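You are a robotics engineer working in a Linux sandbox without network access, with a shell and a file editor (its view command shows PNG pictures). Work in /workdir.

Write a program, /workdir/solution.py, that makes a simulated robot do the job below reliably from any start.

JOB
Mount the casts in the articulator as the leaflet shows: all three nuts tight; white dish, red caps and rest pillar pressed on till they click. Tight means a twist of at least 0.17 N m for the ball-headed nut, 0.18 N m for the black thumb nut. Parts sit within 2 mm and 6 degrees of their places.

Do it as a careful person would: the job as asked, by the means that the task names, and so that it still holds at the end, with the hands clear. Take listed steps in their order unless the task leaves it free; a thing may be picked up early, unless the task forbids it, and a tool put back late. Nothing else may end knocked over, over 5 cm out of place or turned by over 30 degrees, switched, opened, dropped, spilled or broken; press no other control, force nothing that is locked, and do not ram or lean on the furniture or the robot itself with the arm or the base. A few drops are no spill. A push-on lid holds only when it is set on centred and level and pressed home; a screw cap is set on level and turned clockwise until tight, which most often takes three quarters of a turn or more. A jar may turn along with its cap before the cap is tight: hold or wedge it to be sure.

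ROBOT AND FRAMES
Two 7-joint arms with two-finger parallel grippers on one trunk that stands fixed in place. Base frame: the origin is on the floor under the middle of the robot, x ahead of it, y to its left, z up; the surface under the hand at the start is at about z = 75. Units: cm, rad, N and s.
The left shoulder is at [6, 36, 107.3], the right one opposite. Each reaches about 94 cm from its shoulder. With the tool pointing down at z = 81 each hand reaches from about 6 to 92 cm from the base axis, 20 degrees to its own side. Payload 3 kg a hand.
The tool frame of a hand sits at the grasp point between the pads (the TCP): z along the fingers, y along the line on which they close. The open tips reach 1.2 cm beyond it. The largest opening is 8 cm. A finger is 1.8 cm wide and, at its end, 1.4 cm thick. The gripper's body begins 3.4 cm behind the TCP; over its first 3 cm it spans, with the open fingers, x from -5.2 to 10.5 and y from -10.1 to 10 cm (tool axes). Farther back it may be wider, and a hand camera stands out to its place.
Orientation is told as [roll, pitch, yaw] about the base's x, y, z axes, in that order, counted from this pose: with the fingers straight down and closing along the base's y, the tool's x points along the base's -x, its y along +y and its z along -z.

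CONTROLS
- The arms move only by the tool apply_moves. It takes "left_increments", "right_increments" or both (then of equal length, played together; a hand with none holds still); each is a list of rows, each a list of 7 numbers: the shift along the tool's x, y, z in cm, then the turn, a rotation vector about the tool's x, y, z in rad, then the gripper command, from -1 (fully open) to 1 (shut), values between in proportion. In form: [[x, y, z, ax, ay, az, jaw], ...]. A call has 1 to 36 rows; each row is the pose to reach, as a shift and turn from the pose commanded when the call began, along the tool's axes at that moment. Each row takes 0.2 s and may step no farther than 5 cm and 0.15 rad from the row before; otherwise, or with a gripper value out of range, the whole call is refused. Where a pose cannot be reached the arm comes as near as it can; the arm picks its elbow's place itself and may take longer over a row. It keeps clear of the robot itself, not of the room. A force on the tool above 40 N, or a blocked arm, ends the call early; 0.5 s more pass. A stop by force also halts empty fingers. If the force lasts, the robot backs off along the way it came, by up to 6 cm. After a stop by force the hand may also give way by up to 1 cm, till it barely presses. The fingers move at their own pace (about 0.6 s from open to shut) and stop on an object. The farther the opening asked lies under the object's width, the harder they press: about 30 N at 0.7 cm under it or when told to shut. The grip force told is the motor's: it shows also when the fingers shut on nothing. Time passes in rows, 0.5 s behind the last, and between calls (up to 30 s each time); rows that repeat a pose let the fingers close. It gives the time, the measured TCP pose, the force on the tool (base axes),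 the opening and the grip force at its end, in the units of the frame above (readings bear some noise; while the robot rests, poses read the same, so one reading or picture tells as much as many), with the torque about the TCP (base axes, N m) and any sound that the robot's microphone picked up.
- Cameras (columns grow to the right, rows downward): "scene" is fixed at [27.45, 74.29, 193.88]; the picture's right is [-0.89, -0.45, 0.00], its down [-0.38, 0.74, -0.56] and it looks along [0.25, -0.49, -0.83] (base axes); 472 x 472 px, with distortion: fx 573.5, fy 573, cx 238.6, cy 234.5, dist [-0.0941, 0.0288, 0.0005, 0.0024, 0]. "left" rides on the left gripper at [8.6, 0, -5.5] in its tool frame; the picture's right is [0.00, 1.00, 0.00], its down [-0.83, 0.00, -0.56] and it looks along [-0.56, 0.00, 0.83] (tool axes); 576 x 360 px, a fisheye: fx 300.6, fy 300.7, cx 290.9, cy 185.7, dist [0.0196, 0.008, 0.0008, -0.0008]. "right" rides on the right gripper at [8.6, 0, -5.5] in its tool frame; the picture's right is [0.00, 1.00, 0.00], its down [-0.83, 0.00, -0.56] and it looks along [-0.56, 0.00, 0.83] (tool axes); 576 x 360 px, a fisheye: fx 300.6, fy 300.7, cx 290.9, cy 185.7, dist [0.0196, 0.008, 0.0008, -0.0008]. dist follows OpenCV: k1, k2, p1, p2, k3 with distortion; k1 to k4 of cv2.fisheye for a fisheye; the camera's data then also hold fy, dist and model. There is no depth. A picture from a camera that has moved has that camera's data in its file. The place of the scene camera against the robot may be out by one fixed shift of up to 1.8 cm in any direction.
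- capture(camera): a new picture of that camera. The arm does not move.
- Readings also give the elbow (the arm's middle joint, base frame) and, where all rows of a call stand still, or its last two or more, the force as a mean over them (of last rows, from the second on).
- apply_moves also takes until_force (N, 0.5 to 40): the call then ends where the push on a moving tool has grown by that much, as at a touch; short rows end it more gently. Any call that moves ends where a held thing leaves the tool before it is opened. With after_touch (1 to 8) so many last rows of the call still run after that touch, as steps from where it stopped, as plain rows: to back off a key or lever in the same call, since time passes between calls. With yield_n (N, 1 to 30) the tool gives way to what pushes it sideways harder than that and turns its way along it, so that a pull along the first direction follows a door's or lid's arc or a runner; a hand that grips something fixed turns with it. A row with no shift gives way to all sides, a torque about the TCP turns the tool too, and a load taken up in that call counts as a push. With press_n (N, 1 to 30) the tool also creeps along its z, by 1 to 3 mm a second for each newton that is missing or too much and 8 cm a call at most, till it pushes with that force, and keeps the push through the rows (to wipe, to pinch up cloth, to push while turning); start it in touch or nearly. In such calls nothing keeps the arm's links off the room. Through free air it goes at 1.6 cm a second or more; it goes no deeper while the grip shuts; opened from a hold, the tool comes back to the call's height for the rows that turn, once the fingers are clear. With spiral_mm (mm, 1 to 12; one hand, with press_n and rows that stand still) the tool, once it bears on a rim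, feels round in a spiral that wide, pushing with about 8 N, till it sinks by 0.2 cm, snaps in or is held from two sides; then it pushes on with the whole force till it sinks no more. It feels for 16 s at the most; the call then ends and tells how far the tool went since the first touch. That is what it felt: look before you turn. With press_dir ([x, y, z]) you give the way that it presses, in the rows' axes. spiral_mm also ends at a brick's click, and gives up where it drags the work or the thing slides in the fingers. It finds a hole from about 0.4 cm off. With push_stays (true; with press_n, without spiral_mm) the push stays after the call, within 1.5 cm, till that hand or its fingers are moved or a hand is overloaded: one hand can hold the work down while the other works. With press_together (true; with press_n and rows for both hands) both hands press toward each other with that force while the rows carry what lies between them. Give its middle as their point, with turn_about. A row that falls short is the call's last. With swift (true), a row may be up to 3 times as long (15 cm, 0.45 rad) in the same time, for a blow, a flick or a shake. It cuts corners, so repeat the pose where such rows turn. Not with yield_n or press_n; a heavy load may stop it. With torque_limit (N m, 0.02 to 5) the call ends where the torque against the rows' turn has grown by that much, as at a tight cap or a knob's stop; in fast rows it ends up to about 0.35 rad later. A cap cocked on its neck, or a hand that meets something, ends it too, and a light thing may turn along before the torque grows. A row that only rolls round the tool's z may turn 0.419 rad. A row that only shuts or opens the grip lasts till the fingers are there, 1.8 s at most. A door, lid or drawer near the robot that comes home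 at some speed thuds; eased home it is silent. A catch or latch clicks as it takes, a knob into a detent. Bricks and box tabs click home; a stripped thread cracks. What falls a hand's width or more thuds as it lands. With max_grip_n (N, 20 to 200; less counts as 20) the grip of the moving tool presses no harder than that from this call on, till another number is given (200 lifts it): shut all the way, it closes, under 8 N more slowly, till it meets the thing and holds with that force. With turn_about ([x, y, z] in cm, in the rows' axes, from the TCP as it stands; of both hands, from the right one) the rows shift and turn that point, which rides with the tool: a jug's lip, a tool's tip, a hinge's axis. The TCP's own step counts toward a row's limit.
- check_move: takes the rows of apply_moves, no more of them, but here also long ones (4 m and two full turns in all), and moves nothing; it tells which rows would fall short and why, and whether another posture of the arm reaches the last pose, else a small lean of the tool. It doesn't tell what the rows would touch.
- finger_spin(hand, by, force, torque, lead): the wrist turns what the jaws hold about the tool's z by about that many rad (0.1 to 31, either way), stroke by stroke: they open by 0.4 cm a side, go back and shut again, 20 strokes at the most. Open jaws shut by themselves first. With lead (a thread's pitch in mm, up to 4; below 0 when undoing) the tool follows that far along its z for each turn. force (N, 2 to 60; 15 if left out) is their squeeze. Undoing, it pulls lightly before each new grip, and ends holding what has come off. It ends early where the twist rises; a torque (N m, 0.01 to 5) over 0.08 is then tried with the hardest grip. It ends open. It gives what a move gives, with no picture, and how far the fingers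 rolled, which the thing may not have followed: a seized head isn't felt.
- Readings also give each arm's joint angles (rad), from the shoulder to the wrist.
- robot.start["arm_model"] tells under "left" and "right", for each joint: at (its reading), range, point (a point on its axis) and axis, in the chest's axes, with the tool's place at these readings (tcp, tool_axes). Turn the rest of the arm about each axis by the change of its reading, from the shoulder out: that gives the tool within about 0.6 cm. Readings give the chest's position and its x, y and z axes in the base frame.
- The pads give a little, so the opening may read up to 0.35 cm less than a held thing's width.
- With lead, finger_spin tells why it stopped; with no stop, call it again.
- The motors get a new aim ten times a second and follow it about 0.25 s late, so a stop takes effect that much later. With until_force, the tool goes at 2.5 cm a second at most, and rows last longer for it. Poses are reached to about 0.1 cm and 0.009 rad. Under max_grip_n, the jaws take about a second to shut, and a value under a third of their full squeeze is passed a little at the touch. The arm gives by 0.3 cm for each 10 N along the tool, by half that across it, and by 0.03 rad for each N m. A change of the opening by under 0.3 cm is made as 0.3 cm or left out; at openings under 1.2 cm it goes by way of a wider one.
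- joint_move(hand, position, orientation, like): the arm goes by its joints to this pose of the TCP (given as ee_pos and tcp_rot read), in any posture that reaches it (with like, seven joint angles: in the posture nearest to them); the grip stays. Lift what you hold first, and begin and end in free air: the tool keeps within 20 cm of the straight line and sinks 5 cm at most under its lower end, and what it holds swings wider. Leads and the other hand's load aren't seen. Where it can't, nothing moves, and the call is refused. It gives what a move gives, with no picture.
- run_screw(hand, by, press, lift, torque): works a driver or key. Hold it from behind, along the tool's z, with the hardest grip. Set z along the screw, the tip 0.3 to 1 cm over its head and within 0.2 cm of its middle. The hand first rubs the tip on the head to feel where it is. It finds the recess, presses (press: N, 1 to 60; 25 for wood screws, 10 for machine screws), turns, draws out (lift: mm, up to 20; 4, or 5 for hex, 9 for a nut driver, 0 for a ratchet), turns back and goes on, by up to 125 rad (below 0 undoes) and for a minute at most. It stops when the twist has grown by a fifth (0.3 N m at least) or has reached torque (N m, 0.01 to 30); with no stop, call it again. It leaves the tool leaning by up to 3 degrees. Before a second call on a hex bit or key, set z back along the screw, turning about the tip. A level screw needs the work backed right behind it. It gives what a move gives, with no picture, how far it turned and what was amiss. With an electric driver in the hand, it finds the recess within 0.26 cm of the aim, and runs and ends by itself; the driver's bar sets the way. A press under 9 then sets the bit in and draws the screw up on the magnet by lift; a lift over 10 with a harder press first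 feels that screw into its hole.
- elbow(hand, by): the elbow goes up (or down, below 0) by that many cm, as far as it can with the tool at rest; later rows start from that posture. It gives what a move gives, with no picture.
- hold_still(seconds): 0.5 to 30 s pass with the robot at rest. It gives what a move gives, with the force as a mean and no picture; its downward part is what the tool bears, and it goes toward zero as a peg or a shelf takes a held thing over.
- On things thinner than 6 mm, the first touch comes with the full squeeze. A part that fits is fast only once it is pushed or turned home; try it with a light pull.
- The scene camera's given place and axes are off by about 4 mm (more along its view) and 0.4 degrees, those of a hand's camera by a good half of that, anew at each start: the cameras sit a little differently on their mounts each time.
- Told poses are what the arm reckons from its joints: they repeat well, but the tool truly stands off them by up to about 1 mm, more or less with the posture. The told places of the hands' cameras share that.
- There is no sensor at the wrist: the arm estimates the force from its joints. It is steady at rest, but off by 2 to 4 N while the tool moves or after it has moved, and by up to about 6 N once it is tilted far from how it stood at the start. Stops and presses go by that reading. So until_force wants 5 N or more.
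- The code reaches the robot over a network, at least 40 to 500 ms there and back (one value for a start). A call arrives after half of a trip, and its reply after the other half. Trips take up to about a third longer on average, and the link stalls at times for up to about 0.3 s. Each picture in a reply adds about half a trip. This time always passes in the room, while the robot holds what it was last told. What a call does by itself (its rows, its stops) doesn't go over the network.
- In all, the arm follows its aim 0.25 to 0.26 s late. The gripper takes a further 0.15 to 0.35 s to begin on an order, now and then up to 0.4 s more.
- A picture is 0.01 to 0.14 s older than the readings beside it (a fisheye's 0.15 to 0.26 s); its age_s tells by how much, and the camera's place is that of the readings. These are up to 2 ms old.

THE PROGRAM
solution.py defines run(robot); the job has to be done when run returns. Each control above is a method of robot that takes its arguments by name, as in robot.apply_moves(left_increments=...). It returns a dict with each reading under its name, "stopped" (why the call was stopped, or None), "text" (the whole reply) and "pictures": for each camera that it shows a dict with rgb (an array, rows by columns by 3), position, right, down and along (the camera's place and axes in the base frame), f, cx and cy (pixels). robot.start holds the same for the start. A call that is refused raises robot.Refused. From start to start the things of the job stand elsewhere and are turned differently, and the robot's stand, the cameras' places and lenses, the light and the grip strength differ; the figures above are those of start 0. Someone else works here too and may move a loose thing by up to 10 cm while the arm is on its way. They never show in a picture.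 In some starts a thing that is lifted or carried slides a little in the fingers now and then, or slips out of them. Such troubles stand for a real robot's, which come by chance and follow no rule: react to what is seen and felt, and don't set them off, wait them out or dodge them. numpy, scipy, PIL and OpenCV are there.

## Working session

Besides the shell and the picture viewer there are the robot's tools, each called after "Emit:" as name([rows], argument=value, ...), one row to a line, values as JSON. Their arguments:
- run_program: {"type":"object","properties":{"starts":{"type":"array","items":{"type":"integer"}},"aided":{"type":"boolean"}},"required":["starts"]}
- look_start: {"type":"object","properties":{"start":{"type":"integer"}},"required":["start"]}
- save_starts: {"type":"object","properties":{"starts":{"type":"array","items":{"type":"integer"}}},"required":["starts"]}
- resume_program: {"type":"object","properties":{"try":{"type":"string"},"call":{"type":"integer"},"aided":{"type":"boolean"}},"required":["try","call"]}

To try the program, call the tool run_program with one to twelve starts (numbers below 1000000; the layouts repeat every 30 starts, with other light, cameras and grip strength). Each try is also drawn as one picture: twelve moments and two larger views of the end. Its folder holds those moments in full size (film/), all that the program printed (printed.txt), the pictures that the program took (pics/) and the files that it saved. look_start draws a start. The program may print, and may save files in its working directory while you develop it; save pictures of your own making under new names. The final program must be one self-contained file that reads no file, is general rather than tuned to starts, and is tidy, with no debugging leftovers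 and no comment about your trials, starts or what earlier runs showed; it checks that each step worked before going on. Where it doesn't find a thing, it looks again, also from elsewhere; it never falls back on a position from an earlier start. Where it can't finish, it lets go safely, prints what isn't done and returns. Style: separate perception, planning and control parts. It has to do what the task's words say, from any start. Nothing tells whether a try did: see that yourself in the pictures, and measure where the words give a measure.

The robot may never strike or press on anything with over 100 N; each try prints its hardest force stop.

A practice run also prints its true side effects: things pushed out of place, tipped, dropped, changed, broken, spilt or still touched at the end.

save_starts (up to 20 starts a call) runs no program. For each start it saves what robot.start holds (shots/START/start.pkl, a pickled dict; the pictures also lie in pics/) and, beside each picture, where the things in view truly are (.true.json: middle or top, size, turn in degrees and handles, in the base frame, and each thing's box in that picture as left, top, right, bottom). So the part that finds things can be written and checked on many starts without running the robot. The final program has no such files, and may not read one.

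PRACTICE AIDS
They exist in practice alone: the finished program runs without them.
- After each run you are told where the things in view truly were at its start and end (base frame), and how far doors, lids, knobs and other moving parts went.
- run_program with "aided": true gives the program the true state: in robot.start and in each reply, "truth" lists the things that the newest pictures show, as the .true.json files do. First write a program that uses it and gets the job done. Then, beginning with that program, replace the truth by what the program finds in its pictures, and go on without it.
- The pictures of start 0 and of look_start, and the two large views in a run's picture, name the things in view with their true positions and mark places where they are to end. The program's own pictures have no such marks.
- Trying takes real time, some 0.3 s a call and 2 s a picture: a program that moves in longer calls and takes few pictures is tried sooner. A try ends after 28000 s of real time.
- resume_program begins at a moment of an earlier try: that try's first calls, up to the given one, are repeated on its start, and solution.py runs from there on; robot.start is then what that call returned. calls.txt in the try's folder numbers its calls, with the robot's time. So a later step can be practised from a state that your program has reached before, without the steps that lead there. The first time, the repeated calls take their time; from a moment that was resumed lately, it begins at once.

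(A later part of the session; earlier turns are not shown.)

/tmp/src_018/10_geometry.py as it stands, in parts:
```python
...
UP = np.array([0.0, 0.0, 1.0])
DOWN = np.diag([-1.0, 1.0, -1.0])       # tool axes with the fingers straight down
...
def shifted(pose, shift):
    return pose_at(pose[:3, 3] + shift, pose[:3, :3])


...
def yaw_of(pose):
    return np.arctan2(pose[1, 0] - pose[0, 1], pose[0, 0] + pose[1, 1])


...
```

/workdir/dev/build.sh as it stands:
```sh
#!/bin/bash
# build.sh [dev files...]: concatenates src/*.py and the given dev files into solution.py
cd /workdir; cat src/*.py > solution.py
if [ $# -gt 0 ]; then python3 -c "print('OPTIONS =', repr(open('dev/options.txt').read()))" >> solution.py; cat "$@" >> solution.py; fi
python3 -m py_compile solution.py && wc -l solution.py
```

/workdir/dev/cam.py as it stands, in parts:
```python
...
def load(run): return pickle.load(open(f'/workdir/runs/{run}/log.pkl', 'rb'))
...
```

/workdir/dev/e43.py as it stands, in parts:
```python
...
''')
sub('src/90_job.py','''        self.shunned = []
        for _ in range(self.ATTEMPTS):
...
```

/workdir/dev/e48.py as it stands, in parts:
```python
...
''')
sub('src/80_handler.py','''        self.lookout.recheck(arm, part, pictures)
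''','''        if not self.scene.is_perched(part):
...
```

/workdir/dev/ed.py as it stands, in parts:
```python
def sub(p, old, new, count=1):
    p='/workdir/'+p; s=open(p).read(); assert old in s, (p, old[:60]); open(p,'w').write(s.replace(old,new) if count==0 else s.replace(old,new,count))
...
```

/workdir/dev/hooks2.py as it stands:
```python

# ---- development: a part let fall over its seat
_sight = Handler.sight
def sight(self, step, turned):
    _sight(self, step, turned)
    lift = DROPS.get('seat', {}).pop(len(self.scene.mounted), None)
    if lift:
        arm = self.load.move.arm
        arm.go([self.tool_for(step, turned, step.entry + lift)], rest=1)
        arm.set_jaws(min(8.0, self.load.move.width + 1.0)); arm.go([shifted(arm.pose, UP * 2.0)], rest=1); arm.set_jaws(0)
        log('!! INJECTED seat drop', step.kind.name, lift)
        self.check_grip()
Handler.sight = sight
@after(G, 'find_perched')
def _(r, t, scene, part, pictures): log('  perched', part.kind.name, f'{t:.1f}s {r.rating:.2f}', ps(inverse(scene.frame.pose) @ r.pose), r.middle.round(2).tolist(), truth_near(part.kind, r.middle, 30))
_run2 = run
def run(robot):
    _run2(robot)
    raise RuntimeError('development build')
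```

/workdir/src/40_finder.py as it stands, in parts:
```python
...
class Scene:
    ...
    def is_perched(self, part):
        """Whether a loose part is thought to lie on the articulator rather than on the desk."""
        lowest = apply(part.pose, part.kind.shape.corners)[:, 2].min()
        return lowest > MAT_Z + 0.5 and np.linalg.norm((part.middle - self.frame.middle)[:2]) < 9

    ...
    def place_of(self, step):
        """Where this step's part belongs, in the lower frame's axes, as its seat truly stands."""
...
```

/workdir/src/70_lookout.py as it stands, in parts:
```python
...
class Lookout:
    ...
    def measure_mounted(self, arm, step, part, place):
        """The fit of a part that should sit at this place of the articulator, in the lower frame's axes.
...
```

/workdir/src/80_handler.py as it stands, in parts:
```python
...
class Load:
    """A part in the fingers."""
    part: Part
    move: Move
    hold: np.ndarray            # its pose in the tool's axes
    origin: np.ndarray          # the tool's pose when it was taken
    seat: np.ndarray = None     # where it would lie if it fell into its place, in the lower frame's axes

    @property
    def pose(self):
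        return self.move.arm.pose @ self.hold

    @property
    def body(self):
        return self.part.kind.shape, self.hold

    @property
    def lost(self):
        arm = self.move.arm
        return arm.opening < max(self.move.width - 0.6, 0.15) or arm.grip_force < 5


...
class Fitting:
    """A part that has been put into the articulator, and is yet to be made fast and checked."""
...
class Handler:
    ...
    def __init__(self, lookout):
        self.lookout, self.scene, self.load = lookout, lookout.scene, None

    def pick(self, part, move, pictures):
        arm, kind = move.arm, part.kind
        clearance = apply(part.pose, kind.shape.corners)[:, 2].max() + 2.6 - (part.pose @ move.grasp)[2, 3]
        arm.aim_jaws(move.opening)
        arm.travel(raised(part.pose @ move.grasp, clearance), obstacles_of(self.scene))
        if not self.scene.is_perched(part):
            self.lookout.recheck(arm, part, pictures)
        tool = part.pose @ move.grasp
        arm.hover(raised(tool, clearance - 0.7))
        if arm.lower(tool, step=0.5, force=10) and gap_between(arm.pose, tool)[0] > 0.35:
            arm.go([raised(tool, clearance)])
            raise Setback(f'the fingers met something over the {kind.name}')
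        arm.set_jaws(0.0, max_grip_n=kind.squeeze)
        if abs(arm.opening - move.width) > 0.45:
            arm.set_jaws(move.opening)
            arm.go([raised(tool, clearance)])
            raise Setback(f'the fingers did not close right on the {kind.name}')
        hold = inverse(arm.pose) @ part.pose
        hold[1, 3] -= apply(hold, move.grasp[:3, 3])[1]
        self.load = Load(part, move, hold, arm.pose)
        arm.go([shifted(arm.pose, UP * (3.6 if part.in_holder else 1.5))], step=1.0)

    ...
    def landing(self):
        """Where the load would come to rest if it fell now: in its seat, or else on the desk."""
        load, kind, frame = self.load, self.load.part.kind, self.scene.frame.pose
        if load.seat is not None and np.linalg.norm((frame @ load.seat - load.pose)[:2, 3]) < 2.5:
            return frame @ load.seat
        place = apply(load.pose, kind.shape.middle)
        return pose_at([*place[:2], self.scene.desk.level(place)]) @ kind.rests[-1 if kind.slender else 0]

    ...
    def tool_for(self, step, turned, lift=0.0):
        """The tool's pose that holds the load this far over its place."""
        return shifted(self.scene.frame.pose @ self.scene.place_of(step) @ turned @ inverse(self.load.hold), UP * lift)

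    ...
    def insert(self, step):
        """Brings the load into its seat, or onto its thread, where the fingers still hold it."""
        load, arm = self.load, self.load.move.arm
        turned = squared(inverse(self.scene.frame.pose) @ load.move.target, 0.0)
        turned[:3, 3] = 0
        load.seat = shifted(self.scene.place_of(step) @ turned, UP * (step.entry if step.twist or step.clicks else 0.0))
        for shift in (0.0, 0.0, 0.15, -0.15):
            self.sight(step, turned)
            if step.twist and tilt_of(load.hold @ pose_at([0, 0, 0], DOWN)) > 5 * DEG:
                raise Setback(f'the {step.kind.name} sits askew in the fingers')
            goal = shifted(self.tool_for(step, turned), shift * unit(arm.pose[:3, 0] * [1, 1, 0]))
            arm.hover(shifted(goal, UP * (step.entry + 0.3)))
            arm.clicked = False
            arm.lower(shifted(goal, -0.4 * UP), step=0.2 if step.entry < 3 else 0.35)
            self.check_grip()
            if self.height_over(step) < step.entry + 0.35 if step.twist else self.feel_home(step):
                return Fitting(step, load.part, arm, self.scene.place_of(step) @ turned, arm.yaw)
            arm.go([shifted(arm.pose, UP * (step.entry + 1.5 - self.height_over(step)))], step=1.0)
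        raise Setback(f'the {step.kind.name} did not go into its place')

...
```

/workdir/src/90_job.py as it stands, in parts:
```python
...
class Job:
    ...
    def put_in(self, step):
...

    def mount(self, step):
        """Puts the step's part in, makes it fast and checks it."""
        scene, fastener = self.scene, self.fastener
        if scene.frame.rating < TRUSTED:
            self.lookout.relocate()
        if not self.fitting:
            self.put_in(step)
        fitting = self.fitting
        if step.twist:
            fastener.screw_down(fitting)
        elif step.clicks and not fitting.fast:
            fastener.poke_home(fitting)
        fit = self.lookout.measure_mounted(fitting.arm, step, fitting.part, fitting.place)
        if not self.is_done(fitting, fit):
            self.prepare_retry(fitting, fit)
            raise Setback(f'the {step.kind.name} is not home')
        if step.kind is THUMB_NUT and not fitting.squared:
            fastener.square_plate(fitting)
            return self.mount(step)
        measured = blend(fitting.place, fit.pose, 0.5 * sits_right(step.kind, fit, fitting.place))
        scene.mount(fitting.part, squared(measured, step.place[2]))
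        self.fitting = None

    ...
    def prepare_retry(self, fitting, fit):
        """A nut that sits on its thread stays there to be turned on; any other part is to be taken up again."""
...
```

View /workdir/view/nutdrop.png

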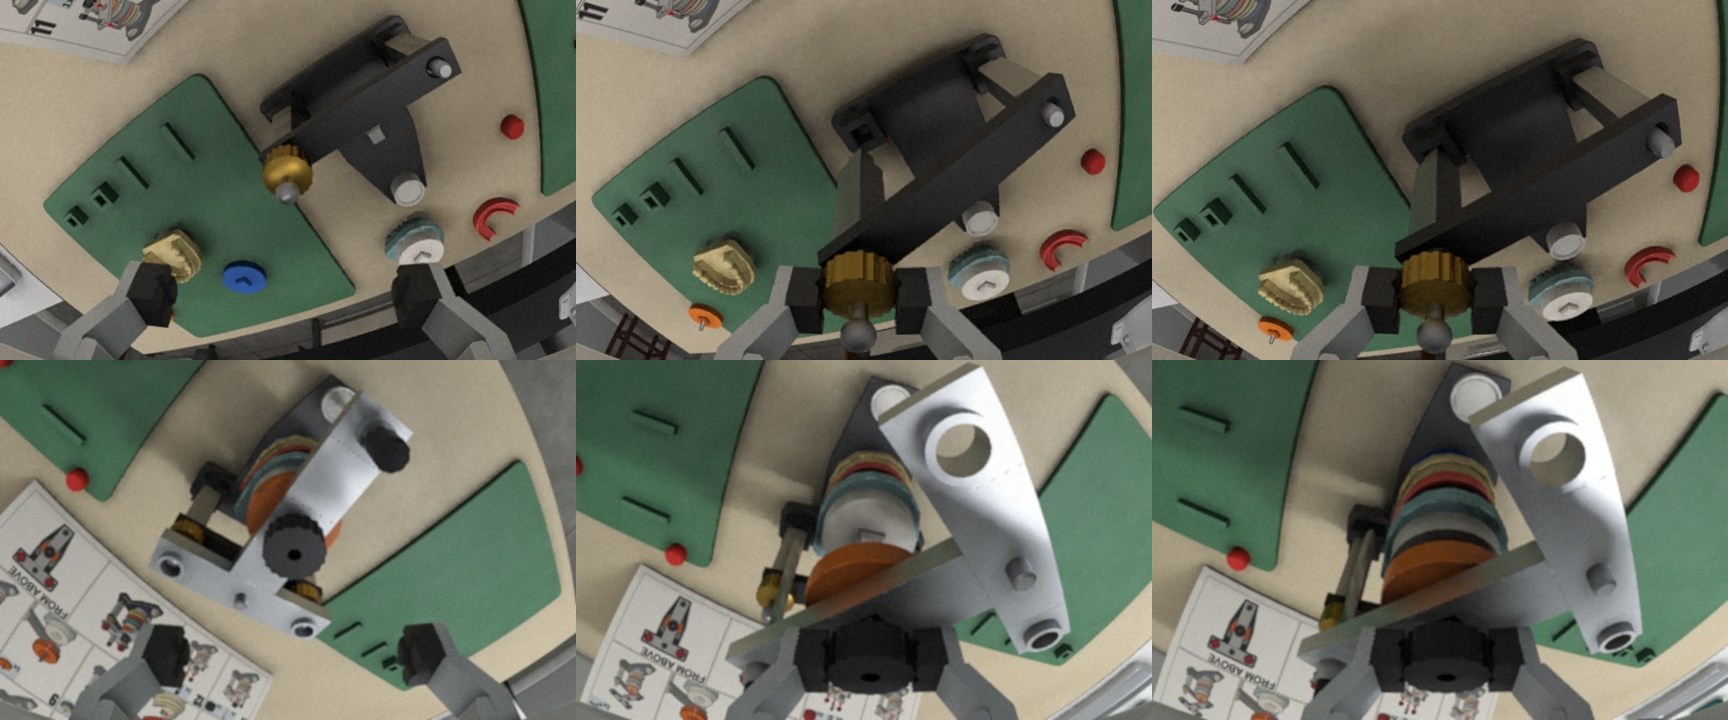

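```bash
cd /workdir; cat > dev/e49.py <<'E'
from ed import sub
H='src/80_handler.py'
sub(H,'''    hold: np.ndarray            # its pose in the tool's axes
    origin: np.ndarray          # the tool's pose when it was taken
    seat: np.ndarray = None     # where it would lie if it fell into its place, in the lower frame's axes
''','''    hold: np.ndarray        # its pose in the tool's axes
    origin: np.ndarray      # the tool's pose when it was taken
''')
sub(H,'''        self.lookout, self.scene, self.load = lookout, lookout.scene, None
''','''        self.lookout, self.scene, self.load = lookout, lookout.scene, None
        self.intended = None    # the fitting that the last load was on its way to become
''')
sub(H,'''        self.load = Load(part, move, hold, arm.pose)
''','''        self.load, self.intended = Load(part, move, hold, arm.pose), None
''')
sub(H,'''        load, kind, frame = self.load, self.load.part.kind, self.scene.frame.pose
        if load.seat is not None and np.linalg.norm((frame @ load.seat - load.pose)[:2, 3]) < 2.5:
            return frame @ load.seat
''','''        load, kind = self.load, self.load.part.kind
        if self.intended:
            step, seat = self.intended.step, self.scene.frame.pose @ self.intended.place
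            if np.linalg.norm((seat - load.pose)[:2, 3]) < 2.5:
                return shifted(seat, UP * (step.entry if step.twist or step.clicks else 0.0))
''')
sub(H,'''        load.seat = shifted(self.scene.place_of(step) @ turned, UP * (step.entry if step.twist or step.clicks else 0.0))
''','''        yaw = yaw_of(self.tool_for(step, turned)[:3, :3] @ DOWN.T)
        self.intended = Fitting(step, load.part, arm, self.scene.place_of(step) @ turned, yaw)
''')
sub(H,'''                return Fitting(step, load.part, arm, self.scene.place_of(step) @ turned, arm.yaw)
''','''                return replace(self.intended, place=self.scene.place_of(step) @ turned, yaw=arm.yaw)
''')
J='src/90_job.py'
sub(J,'''    def mount(self, step):
''','''    def start_fallen_nut(self, step):
        """A nut that has fallen onto its thread may have caught there, so it is not lifted but turned where it lies."""
        fitting = self.handler.intended
        if fitting and fitting.step is step and self.scene.is_perched(fitting.part):
            fit = self.lookout.measure_mounted(fitting.arm, step, fitting.part, fitting.place)
            self.fitting = fitting
            self.prepare_retry(fitting, fit)

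    def mount(self, step):
''')
sub(J,'''        if not self.fitting:
            self.put_in(step)
''','''        if step.twist and not self.fitting:
            self.start_fallen_nut(step)
        if not self.fitting:
            self.put_in(step)
''')
E
PYTHONPATH=dev python3 dev/e49.py; grep -n 'FIRST_TURN' src/*.py; sed -n '/    def mount(self, part, place)/,/^def /p' src/40_finder.py; grep -n -A12 'def place_of' src/40_finder.py; grep -n -B1 -A8 'class Step' src/20_parts.py
python3 dev/drops.py "{9:{'seat':{4:2,5:1,13:1.2}},2:{'seat':{5:3,13:2}}}"; echo 'stop 14' >> dev/options.txt
dev/build.sh dev/recorder.py dev/hooks.py dev/hooks2.py; python3 -c "import solution"
```

```text
src/55_plan.py:10:FIRST_TURN = 3.5            # rad by which a nut is turned before it is let go for the first time
src/55_plan.py:168:                twist = arm.kinematics.estimate(tools)[1] - arm.side * FIRST_TURN / 2
src/80_handler.py:274:        angles = [*np.linspace(0, FIRST_TURN, 26)[1:], FIRST_TURN]
src/80_handler.py:280:        self.come_to(arm, self.over(fitting, height, -FIRST_TURN), width + 1.2)
src/80_handler.py:282:        arm.follow([self.over(fitting, height, angle) for angle in np.linspace(-FIRST_TURN, 0, 3)])
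    def mount(self, part, place):
        self.loose.remove(part)
        self.mounted.append(Part(part.kind, place))

    def unmount(self, kind):
        """Counts a mounted part as loose again, and as not seen."""
        part = self.mounted_part(kind)
        self.mounted.remove(part)
        self.loose.append(Part(kind, self.frame.pose @ part.pose))

    def mounted_part(self, kind):
        return next(part for part in self.mounted if part.kind is kind)

    def seat_of(self, step):
        """The mounted part that guides this step's part; None for the lower frame."""
        seats = [part for part in self.mounted if part.kind is step.seat]
        return min(seats, key=lambda part: abs(part.pose[0, 3] - step.place[0]), default=None)

    def place_of(self, step):
        """Where this step's part belongs, in the lower frame's axes, as its seat truly stands."""
        seat = self.seat_of(step)
        if seat is None:
            return pose_at(step.place)
        meant = min((other.place for other in LEAFLET if other.kind is seat.kind), key=lambda p: abs(p[0] - step.place[0]))
        return pose_at([*apply(seat.pose, np.subtract(step.place, meant))[:2], step.place[2]])


def find_scene(pictures):
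319:    def place_of(self, step):
320-        """Where this step's part belongs, in the lower frame's axes, as its seat truly stands."""
321-        seat = self.seat_of(step)
322-        if seat is None:
323-            return pose_at(step.place)
324-        meant = min((other.place for other in LEAFLET if other.kind is seat.kind), key=lambda p: abs(p[0] - step.place[0]))
325-        return pose_at([*apply(seat.pose, np.subtract(step.place, meant))[:2], step.place[2]])
326-
327-
328-def find_scene(pictures):
329-    """The desk and all the parts as the pictures show them, or None. A part that doesn't show has the rating 0."""
330-    desk = find_desk(pictures)
331-    if desk is None:
211-@dataclass(frozen=True)
212:class Step:
213-    """The mounting of one part."""
214-    kind: Kind
215-    place: tuple            # of its origin, in the lower frame's axes
216-    entry: float            # how far over that place it meets its seat
217-    seat: Kind = LOWER      # the part that guides it
218-    clicks: bool = False
219-    twist: float = 0.0      # N m from which it is tight, if it is screwed down
220-
{(48.33, 18.94, 108.95): {'seat': {4: 2, 5: 1, 13: 1.2}}, (57.21, 32.71, 105.59): {'seat': {5: 3, 13: 2}}}
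3106 solution.py
```

Emit:
run_program(starts=[9,2], aided=true)

```text
start 9: the program crashed; ended at 1266 s after 462 calls; force stops 0; side effects: none; picture: runs/031_start9/film.png
truly, at the start (base frame, cm): lower articulator frame middle [65.3, -2.9, 76.5], turned -84.0 degrees; square post middle [70.7, 32.5, 80.2], turned -90.0 degrees; square post middle [70.7, 26.0, 80.2], turned -90.0 degrees; cross brace middle [70.6, 18.0, 77.0], turned -90.0 degrees; blue mounting plate middle [53.4, 19.8, 76.6], turned -90.0 degrees; yellow mounted cast middle [60.9, 23.5, 77.6], turned -90.0 degrees; red wax bite middle [46.0, -9.4, 75.5], turned 127.0 degrees; blue mounted cast middle [49.1, 0.2, 77.1], turned 36.0 degrees; orange mounting plate middle [52.4, 37.0, 77.2], turned 65.0 degrees; upper articulator frame middle [84.1, -38.7, 76.3], turned 113.0 degrees; incisal pin middle [72.5, -40.5, 82.1], turned -90.0 degrees; ball-headed nut middle [41.6, -39.0, 76.4], turned 100.0 degrees; ball-headed nut middle [41.4, -32.6, 76.4], turned 138.0 degrees; black thumb nut middle [55.1, -43.1, 76.4], turned 69.0 degrees; white incisal dish middle [47.3, -41.1, 76.5], turned 106.0 degrees; red joint cap middle [68.7, -51.6, 75.7], turned 177.0 degrees
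truly, at the end (base frame, cm): lower articulator frame middle [63.0, 0.0, 76.5], turned -83.0 degrees; square post middle [69.3, -3.9, 81.0], turned 2.0 degrees; square post middle [68.3, 5.2, 81.0], turned 2.0 degrees; cross brace middle [68.8, 0.7, 84.0], turned -83.0 degrees; blue mounting plate middle [63.2, 0.0, 77.4], turned -84.0 degrees; yellow mounted cast middle [62.9, -0.1, 79.4], turned -83.0 degrees; red wax bite middle [62.7, -0.1, 81.4], turned -84.0 degrees; blue mounted cast middle [62.9, -0.1, 83.7], turned -83.0 degrees; orange mounting plate middle [63.2, -0.1, 86.7], turned 8.0 degrees; upper articulator frame middle [63.0, -0.1, 87.3], turned -83.0 degrees; incisal pin middle [57.1, -0.8, 84.1], turned -100.0 degrees; ball-headed nut middle [69.3, -3.9, 85.8], turned 115.0 degrees; ball-headed nut middle [68.3, 5.2, 85.8], turned -38.0 degrees; black thumb nut middle [63.2, -0.1, 87.9], turned -133.0 degrees; white incisal dish middle [57.1, -0.7, 77.3], turned 166.0 degrees; red joint cap middle [68.7, -51.6, 75.7], turned 177.0 degrees
Trying again: the ball-headed nut has slipped out of the fingers.
Trying again: the ball-headed nut has slipped out of the fingers.
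Trying again: the thumb nut has slipped out of the fingers.
The casts are mounted.
Traceback (most recent call last):
  File "solution.py", line 3106, in run
    raise RuntimeError('development build')
RuntimeError: development build

start 2: the program crashed; ended at 1398 s after 452 calls; force stops 0; side effects: none; picture: runs/031_start2/film.png
truly, at the start (base frame, cm): lower articulator frame middle [67.6, 7.6, 76.5], turned -78.0 degrees; square post middle [70.4, 41.7, 80.2], turned -90.0 degrees; square post middle [70.3, 35.2, 80.2], turned -90.0 degrees; cross brace middle [70.2, 27.2, 77.0], turned -90.0 degrees; blue mounting plate middle [74.2, 52.2, 75.8], turned 67.0 degrees; yellow mounted cast middle [60.5, 32.8, 77.6], turned -90.0 degrees; red wax bite middle [56.9, 23.6, 76.3], turned 17.0 degrees; blue mounted cast middle [89.9, 39.2, 77.1], turned -2.0 degrees; orange mounting plate middle [44.2, 10.3, 76.4], turned -62.0 degrees; upper articulator frame middle [62.3, -12.9, 77.7], turned -100.0 degrees; incisal pin middle [72.5, -30.5, 82.1], turned -90.0 degrees; ball-headed nut middle [54.9, -38.7, 76.4], turned 153.0 degrees; ball-headed nut middle [46.7, -7.6, 77.2], turned -16.0 degrees; black thumb nut middle [54.2, 12.7, 75.6], turned 148.0 degrees; white incisal dish middle [46.1, 1.6, 75.7], turned 31.0 degrees; red joint cap middle [75.4, -10.8, 76.5], turned 70.0 degrees
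truly, at the end (base frame, cm): lower articulator frame middle [60.0, 3.9, 76.5], turned -77.0 degrees; square post middle [66.7, 0.7, 81.0], turned -82.0 degrees; square post middle [64.7, 9.6, 81.0], turned 8.0 degrees; cross brace middle [65.7, 5.2, 84.0], turned -77.0 degrees; blue mounting plate middle [60.2, 4.0, 77.4], turned 103.0 degrees; yellow mounted cast middle [60.0, 3.9, 79.4], turned -76.0 degrees; red wax bite middle [59.8, 3.9, 81.4], turned -77.0 degrees; blue mounted cast middle [60.0, 4.0, 83.7], turned -77.0 degrees; orange mounting plate middle [60.3, 4.0, 86.7], turned -77.0 degrees; upper articulator frame middle [60.0, 3.9, 87.3], turned -77.0 degrees; incisal pin middle [54.2, 2.5, 84.1], turned -78.0 degrees; ball-headed nut middle [66.7, 0.7, 85.8], turned -4.0 degrees; ball-headed nut middle [64.7, 9.6, 85.8], turned 9.0 degrees; black thumb nut middle [60.3, 4.0, 87.9], turned -60.0 degrees; white incisal dish middle [54.2, 2.6, 77.3], turned 13.0 degrees; red joint cap middle [75.4, -10.8, 76.5], turned 70.0 degrees
Trying again: the ball-headed nut has slipped out of the fingers.
Trying again: the thumb nut has slipped out of the fingers.
The casts are mounted.
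Traceback (most recent call last):
  File "solution.py", line 3106, in run
    raise RuntimeError('development build')
RuntimeError: development build
```

```bash
cd /workdir; dev/build.sh; cp solution.py dev/final_032.py; python3 -c "import solution"; diff dev/final_029.py solution.py | grep -c '^[<>]'; grep -nE 'open\(|pickle|truth|TODO|print\(' solution.py; python3 dev/sm.py 031 | cut -c1-400; grep -h -A14 INJECTED runs/031_*/log.txt | grep -E 'INJ|mounted|spin' | cut -c1-170; ls runs | sed 's/.*start//' | sort -n | uniq | tail -5
```

```text
2944 solution.py
68
2753:                print(f'Trying again: {reason}.')
2772:                print(f'The {arm.name} arm is not parked: {setback}.')
2939:        print('The casts are mounted.')
2942:        print(f'Stopped: {failure}. Not done: {", ".join(left) or "setting the pin plumb"}.')
031_start2 [451 2460s scene[] way:rest pillar stop JJJJ |0@77 snap |1@100 |2@122 |3@143 |4@164 s12.5 s12.5 T9.36 |5@197 
  !!217  seat drop ball-headed nut 3
 
  !!217 'ball-headed nut has slipped out of fingers')
 s12.5 s12.5 T9.46 |6@246 |7@268 |8@289 |9@310 |10@331 |11@352 |12@374 |13@395 
  !!414  seat drop thumb nut 2
 
  !!414 'thumb nut has slipped out of fingers')
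 s12.5 s12.5 s12.5 T0.21 T4.26 |17@451 |finished@451
031_start9 [461 2351s scene[] |0@55 snap |1@79 |2@101 |3@122 |4@143 
  !!163  seat drop ball-headed nut 2
 
  !!163 'ball-headed nut has slipped out of fingers')
 s12.5 s12.5 T9.53 |5@192 
  !!211  seat drop ball-headed nut 1
 
  !!211 'ball-headed nut has slipped out of fingers')
 s12.5 s12.5 T9.43 |6@238 |7@259 |8@281 |9@302 |10@324 |11@346 JJJJ |12@374 |13@395 
  !!414  seat drop thumb nut 1.2
 
  !!414 'thumb nut has slipped out of fingers')
 s12.5 s12.5 T9.88 T0.37 |17@461 |finished@461
[217 804s] !! INJECTED seat drop ball-headed nut 3
[221 810s]   mounted 0.73 n144 g0.1 [4.65 5.59 10.25 y-150.0 t0.3] meant [4.62 5.56 9.38 y-150.0 t0.0] [([4.64, 5.59, 11.7], 14.0, 0)]
[225 819s]   mounted 0.70 n286 g0.4 [4.67 5.58 10.17 y-150.0 t0.1] meant [4.62 5.56 9.38 y-150.0 t0.0] [([4.71, 5.66, 11.76], 14.0, 0)]
[239 956s]   finger_spin None 12.57 [4.61 5.54 10.81 y44.6 t0.3] 3.8 [1.4, 0.0, 0.6]
[241 1037s]   finger_spin None 12.57 [4.58 5.58 10.82 y45.3 t0.1] 3.77 [1.0, -1.0, 0.0]
[243 1137s]   finger_spin the twist at the wrist rose to the torque asked for 9.46 [4.64 5.63 10.96 y88.0 t0.2] 3.77 [1.5, -0.5, -0.2]
[246 1142s]   mounted 0.72 n144 g-0.2 [4.62 5.61 9.35 y-150.0 t0.2] meant [4.62 5.56 9.38 y-150.0 t0.0] [([4.76, 5.64, 10.91], -4.0, 0)]
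[414 1707s] !! INJECTED seat drop thumb nut 2
[418 1714s]   mounted 0.72 n152 g1.6 [-0.16 -0.04 12.56 y-180.0 t0.8] meant [0.02 0.01 12.32 y180.0 t0.0] [([0.08, 0.12, 13.62], -34.0, 0)]
[422 1877s]   finger_spin None 12.57 [0.07 0.02 13.83 y44.4 t0.1] 4.55 [0.6, -0.2, 2.4]
[424 2046s]   finger_spin None 12.57 [0.12 -0.03 13.78 y44.9 t0.5] 4.55 [2.2, -0.9, -0.1]
[426 2222s]   finger_spin None 12.57 [0.03 -0.10 13.87 y45.1 t0.5] 4.53 [2.7, 0.2, -0.5]
[428 2266s]   finger_spin the twist at the wrist rose to the torque asked for 0.21 [-0.01 -0.03 14.09 y-156.6 t0.1] 4.53 [2.7, -1.1, 0.0]
[431 2271s]   mounted 0.74 n145 g-0.5 [0.02 0.03 12.25 y179.9 t1.0] meant [0.02 0.01 12.32 y180.0 t0.0] [([0.05, 0.04, 12.99], -54.0, 0)]
[448 2455s]   finger_spin the twist at the wrist rose to the torque asked for 4.26 [-0.05 0.03 14.07 y141.4 t0.1] 4.53 [2.3, -1.1, 0.2]
[451 2460s]   mounted 0.77 n147 g-0.6 [-0.05 0.07 12.26 y-180.0 t0.9] meant [0.02 0.01 12.32 y180.0 t0.0] [([-0.0, 0.18, 13.0], -60.0, 0)]
[163 403s] !! INJECTED seat drop ball-headed nut 2
[167 406s]   mounted 0.70 n144 g0.8 [-4.65 5.52 10.00 y-165.0 t0.6] meant [-4.61 5.64 9.38 y-165.0 t0.0] [([-4.51, 5.67, 11.59], -21.0, 0)]
[171 414s]   mounted 0.64 n286 g0.5 [-4.66 5.63 10.13 y-165.0 t0.3] meant [-4.61 5.64 9.38 y-165.0 t0.0] [([-4.53, 5.71, 11.62], -21.0, 0)]
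[185 530s]   finger_spin None 12.57 [-4.51 5.51 10.99 y89.9 t1.0] 3.83 [1.4, 1.4, 0.3]
[187 596s]   finger_spin None 12.57 [-4.50 5.67 10.91 y89.9 t0.7] 3.83 [1.3, 1.5, 1.0]
[189 672s]   finger_spin the twist at the wrist rose to the torque asked for 9.53 [-4.63 5.67 10.99 y115.2 t0.3] 3.81 [0.5, 0.5, 0.3]
[192 677s]   mounted 0.66 n145 g0.1 [-4.56 5.57 9.39 y-165.0 t1.4] meant [-4.61 5.64 9.38 y-165.0 t0.0] [([-4.56, 5.72, 10.78], -38.0, 0)]
[211 721s] !! INJECTED seat drop ball-headed nut 1
[215 726s]   mounted 0.62 n144 g1.2 [4.58 5.51 10.09 y30.0 t0.7] meant [4.60 5.60 9.38 y30.0 t0.0] [([4.64, 5.64, 11.64], 132.0, 0)]
[219 735s]   mounted 0.63 n284 g0.3 [4.61 5.58 10.12 y30.0 t1.2] meant [4.60 5.60 9.38 y30.0 t0.0] [([4.6, 5.63, 11.61], 132.0, 0)]
[231 872s]   finger_spin None 12.57 [4.64 5.69 10.88 y90.1 t0.4] 3.84 [0.0, 1.1, 0.4]
[233 955s]   finger_spin None 12.57 [4.67 5.59 10.99 y89.9 t0.9] 3.83 [0.3, 0.2, 0.4]
[235 1038s]   finger_spin the twist at the wrist rose to the torque asked for 9.43 [4.68 5.64 11.02 y120.4 t0.2] 3.77 [-0.1, 0.0, 0.5]
[238 1043s]   mounted 0.64 n142 g0.3 [4.62 5.55 9.43 y30.0 t0.6] meant [4.60 5.60 9.38 y30.0 t0.0] [([4.55, 5.67, 10.78], 114.0, 0)]
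[414 1573s] !! INJECTED seat drop thumb nut 1.2
[418 1579s]   mounted 0.68 n152 g1.9 [-0.04 -0.24 12.62 y165.0 t0.5] meant [0.04 -0.04 12.32 y165.0 t0.0] [([0.05, 0.06, 13.56], -118.0, 0)]
[422 1588s]   mounted 0.67 n302 g0.6 [0.01 -0.04 12.88 y165.0 t1.5] meant [0.04 -0.04 12.32 y165.0 t0.0] [([0.02, 0.03, 13.55], -118.0, 0)]
[434 1869s]   finger_spin None 12.57 [0.12 -0.06 13.92 y89.1 t0.4] 4.52 [0.7, 1.9, -0.3]
[436 2039s]   finger_spin None 12.57 [0.08 -0.06 13.87 y89.5 t0.5] 4.51 [0.7, 1.5, 0.1]
[438 2214s]   finger_spin the twist at the wrist rose to the torque asked for 9.88 [0.03 0.05 13.86 y103.1 t0.3] 4.45 [1.1, 1.9, 0.7]
[441 2218s]   mounted 0.71 n138 g-0.3 [0.03 -0.04 12.27 y165.0 t1.1] meant [0.04 -0.04 12.32 y165.0 t0.0] [([-0.05, 0.01, 12.93], -145.0, 0)]
[458 2347s]   finger_spin the twist at the wrist rose to the torque asked for 0.37 [0.04 -0.03 14.08 y-125.0 t0.1] 4.45 [0.6, 0.0, 0.0]
195
198
200
203
206
```

```bash
cd /workdir; for d in runs/027_* runs/029_* runs/030_* runs/031_*; do echo $d $(stat -c %y $d/solution.py | cut -c12-19) $(stat -c %y $d/pics/000_left.png 2>/dev/null| cut -c12-19) $(stat -c %y $d/film.png 2>/dev/null | cut -c12-19); done; nproc
```

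```text
runs/027_start150 19:33:12 00:00:00 00:00:00
runs/027_start151 19:31:46 00:00:00 00:00:00
runs/027_start155 19:31:43 00:00:00 00:00:00
runs/027_start157 19:33:07 00:00:00 00:00:00
runs/027_start159 19:32:24 00:00:00 00:00:00
runs/027_start160 19:31:48 00:00:00 00:00:00
runs/027_start162 19:31:48 00:00:00 00:00:00
runs/027_start164 19:33:07 00:00:00 00:00:00
runs/027_start166 19:33:08 00:00:00 00:00:00
runs/027_start167 19:32:29 00:00:00 00:00:00
runs/027_start172 19:32:27 00:00:00 00:00:00
runs/027_start174 19:32:25 00:00:00 00:00:00
runs/029_start182 21:38:16 00:00:00 00:00:00
runs/029_start183 21:38:14 00:00:00 00:00:00
runs/029_start185 21:38:54 00:00:00 00:00:00
runs/029_start186 21:39:39 00:00:00
runs/029_start189 21:38:16 00:00:00 00:00:00
runs/029_start190 21:38:59 00:00:00 00:00:00
runs/029_start193 21:39:34 00:00:00 00:00:00
runs/029_start195 21:38:15 00:00:00
runs/029_start198 21:39:36 00:00:00 00:00:00
runs/029_start200 21:38:58 00:00:00 00:00:00
runs/029_start203 21:38:58 00:00:00 00:00:00
runs/029_start206 21:39:39 00:00:00 00:00:00
runs/030_start10 23:37:00 00:00:00 00:00:00
runs/030_start13 23:37:48 00:00:00 00:00:00
runs/030_start2 23:37:48 00:00:00 00:00:00
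runs/030_start23 23:36:58 00:00:00 00:00:00
runs/030_start3 23:36:58 00:00:00 00:00:00
runs/030_start9 23:36:59 00:00:00 00:00:00
runs/031_start2 00:38:02 00:00:00 00:00:00
runs/031_start9 00:38:02 00:00:00 00:00:00
2
```

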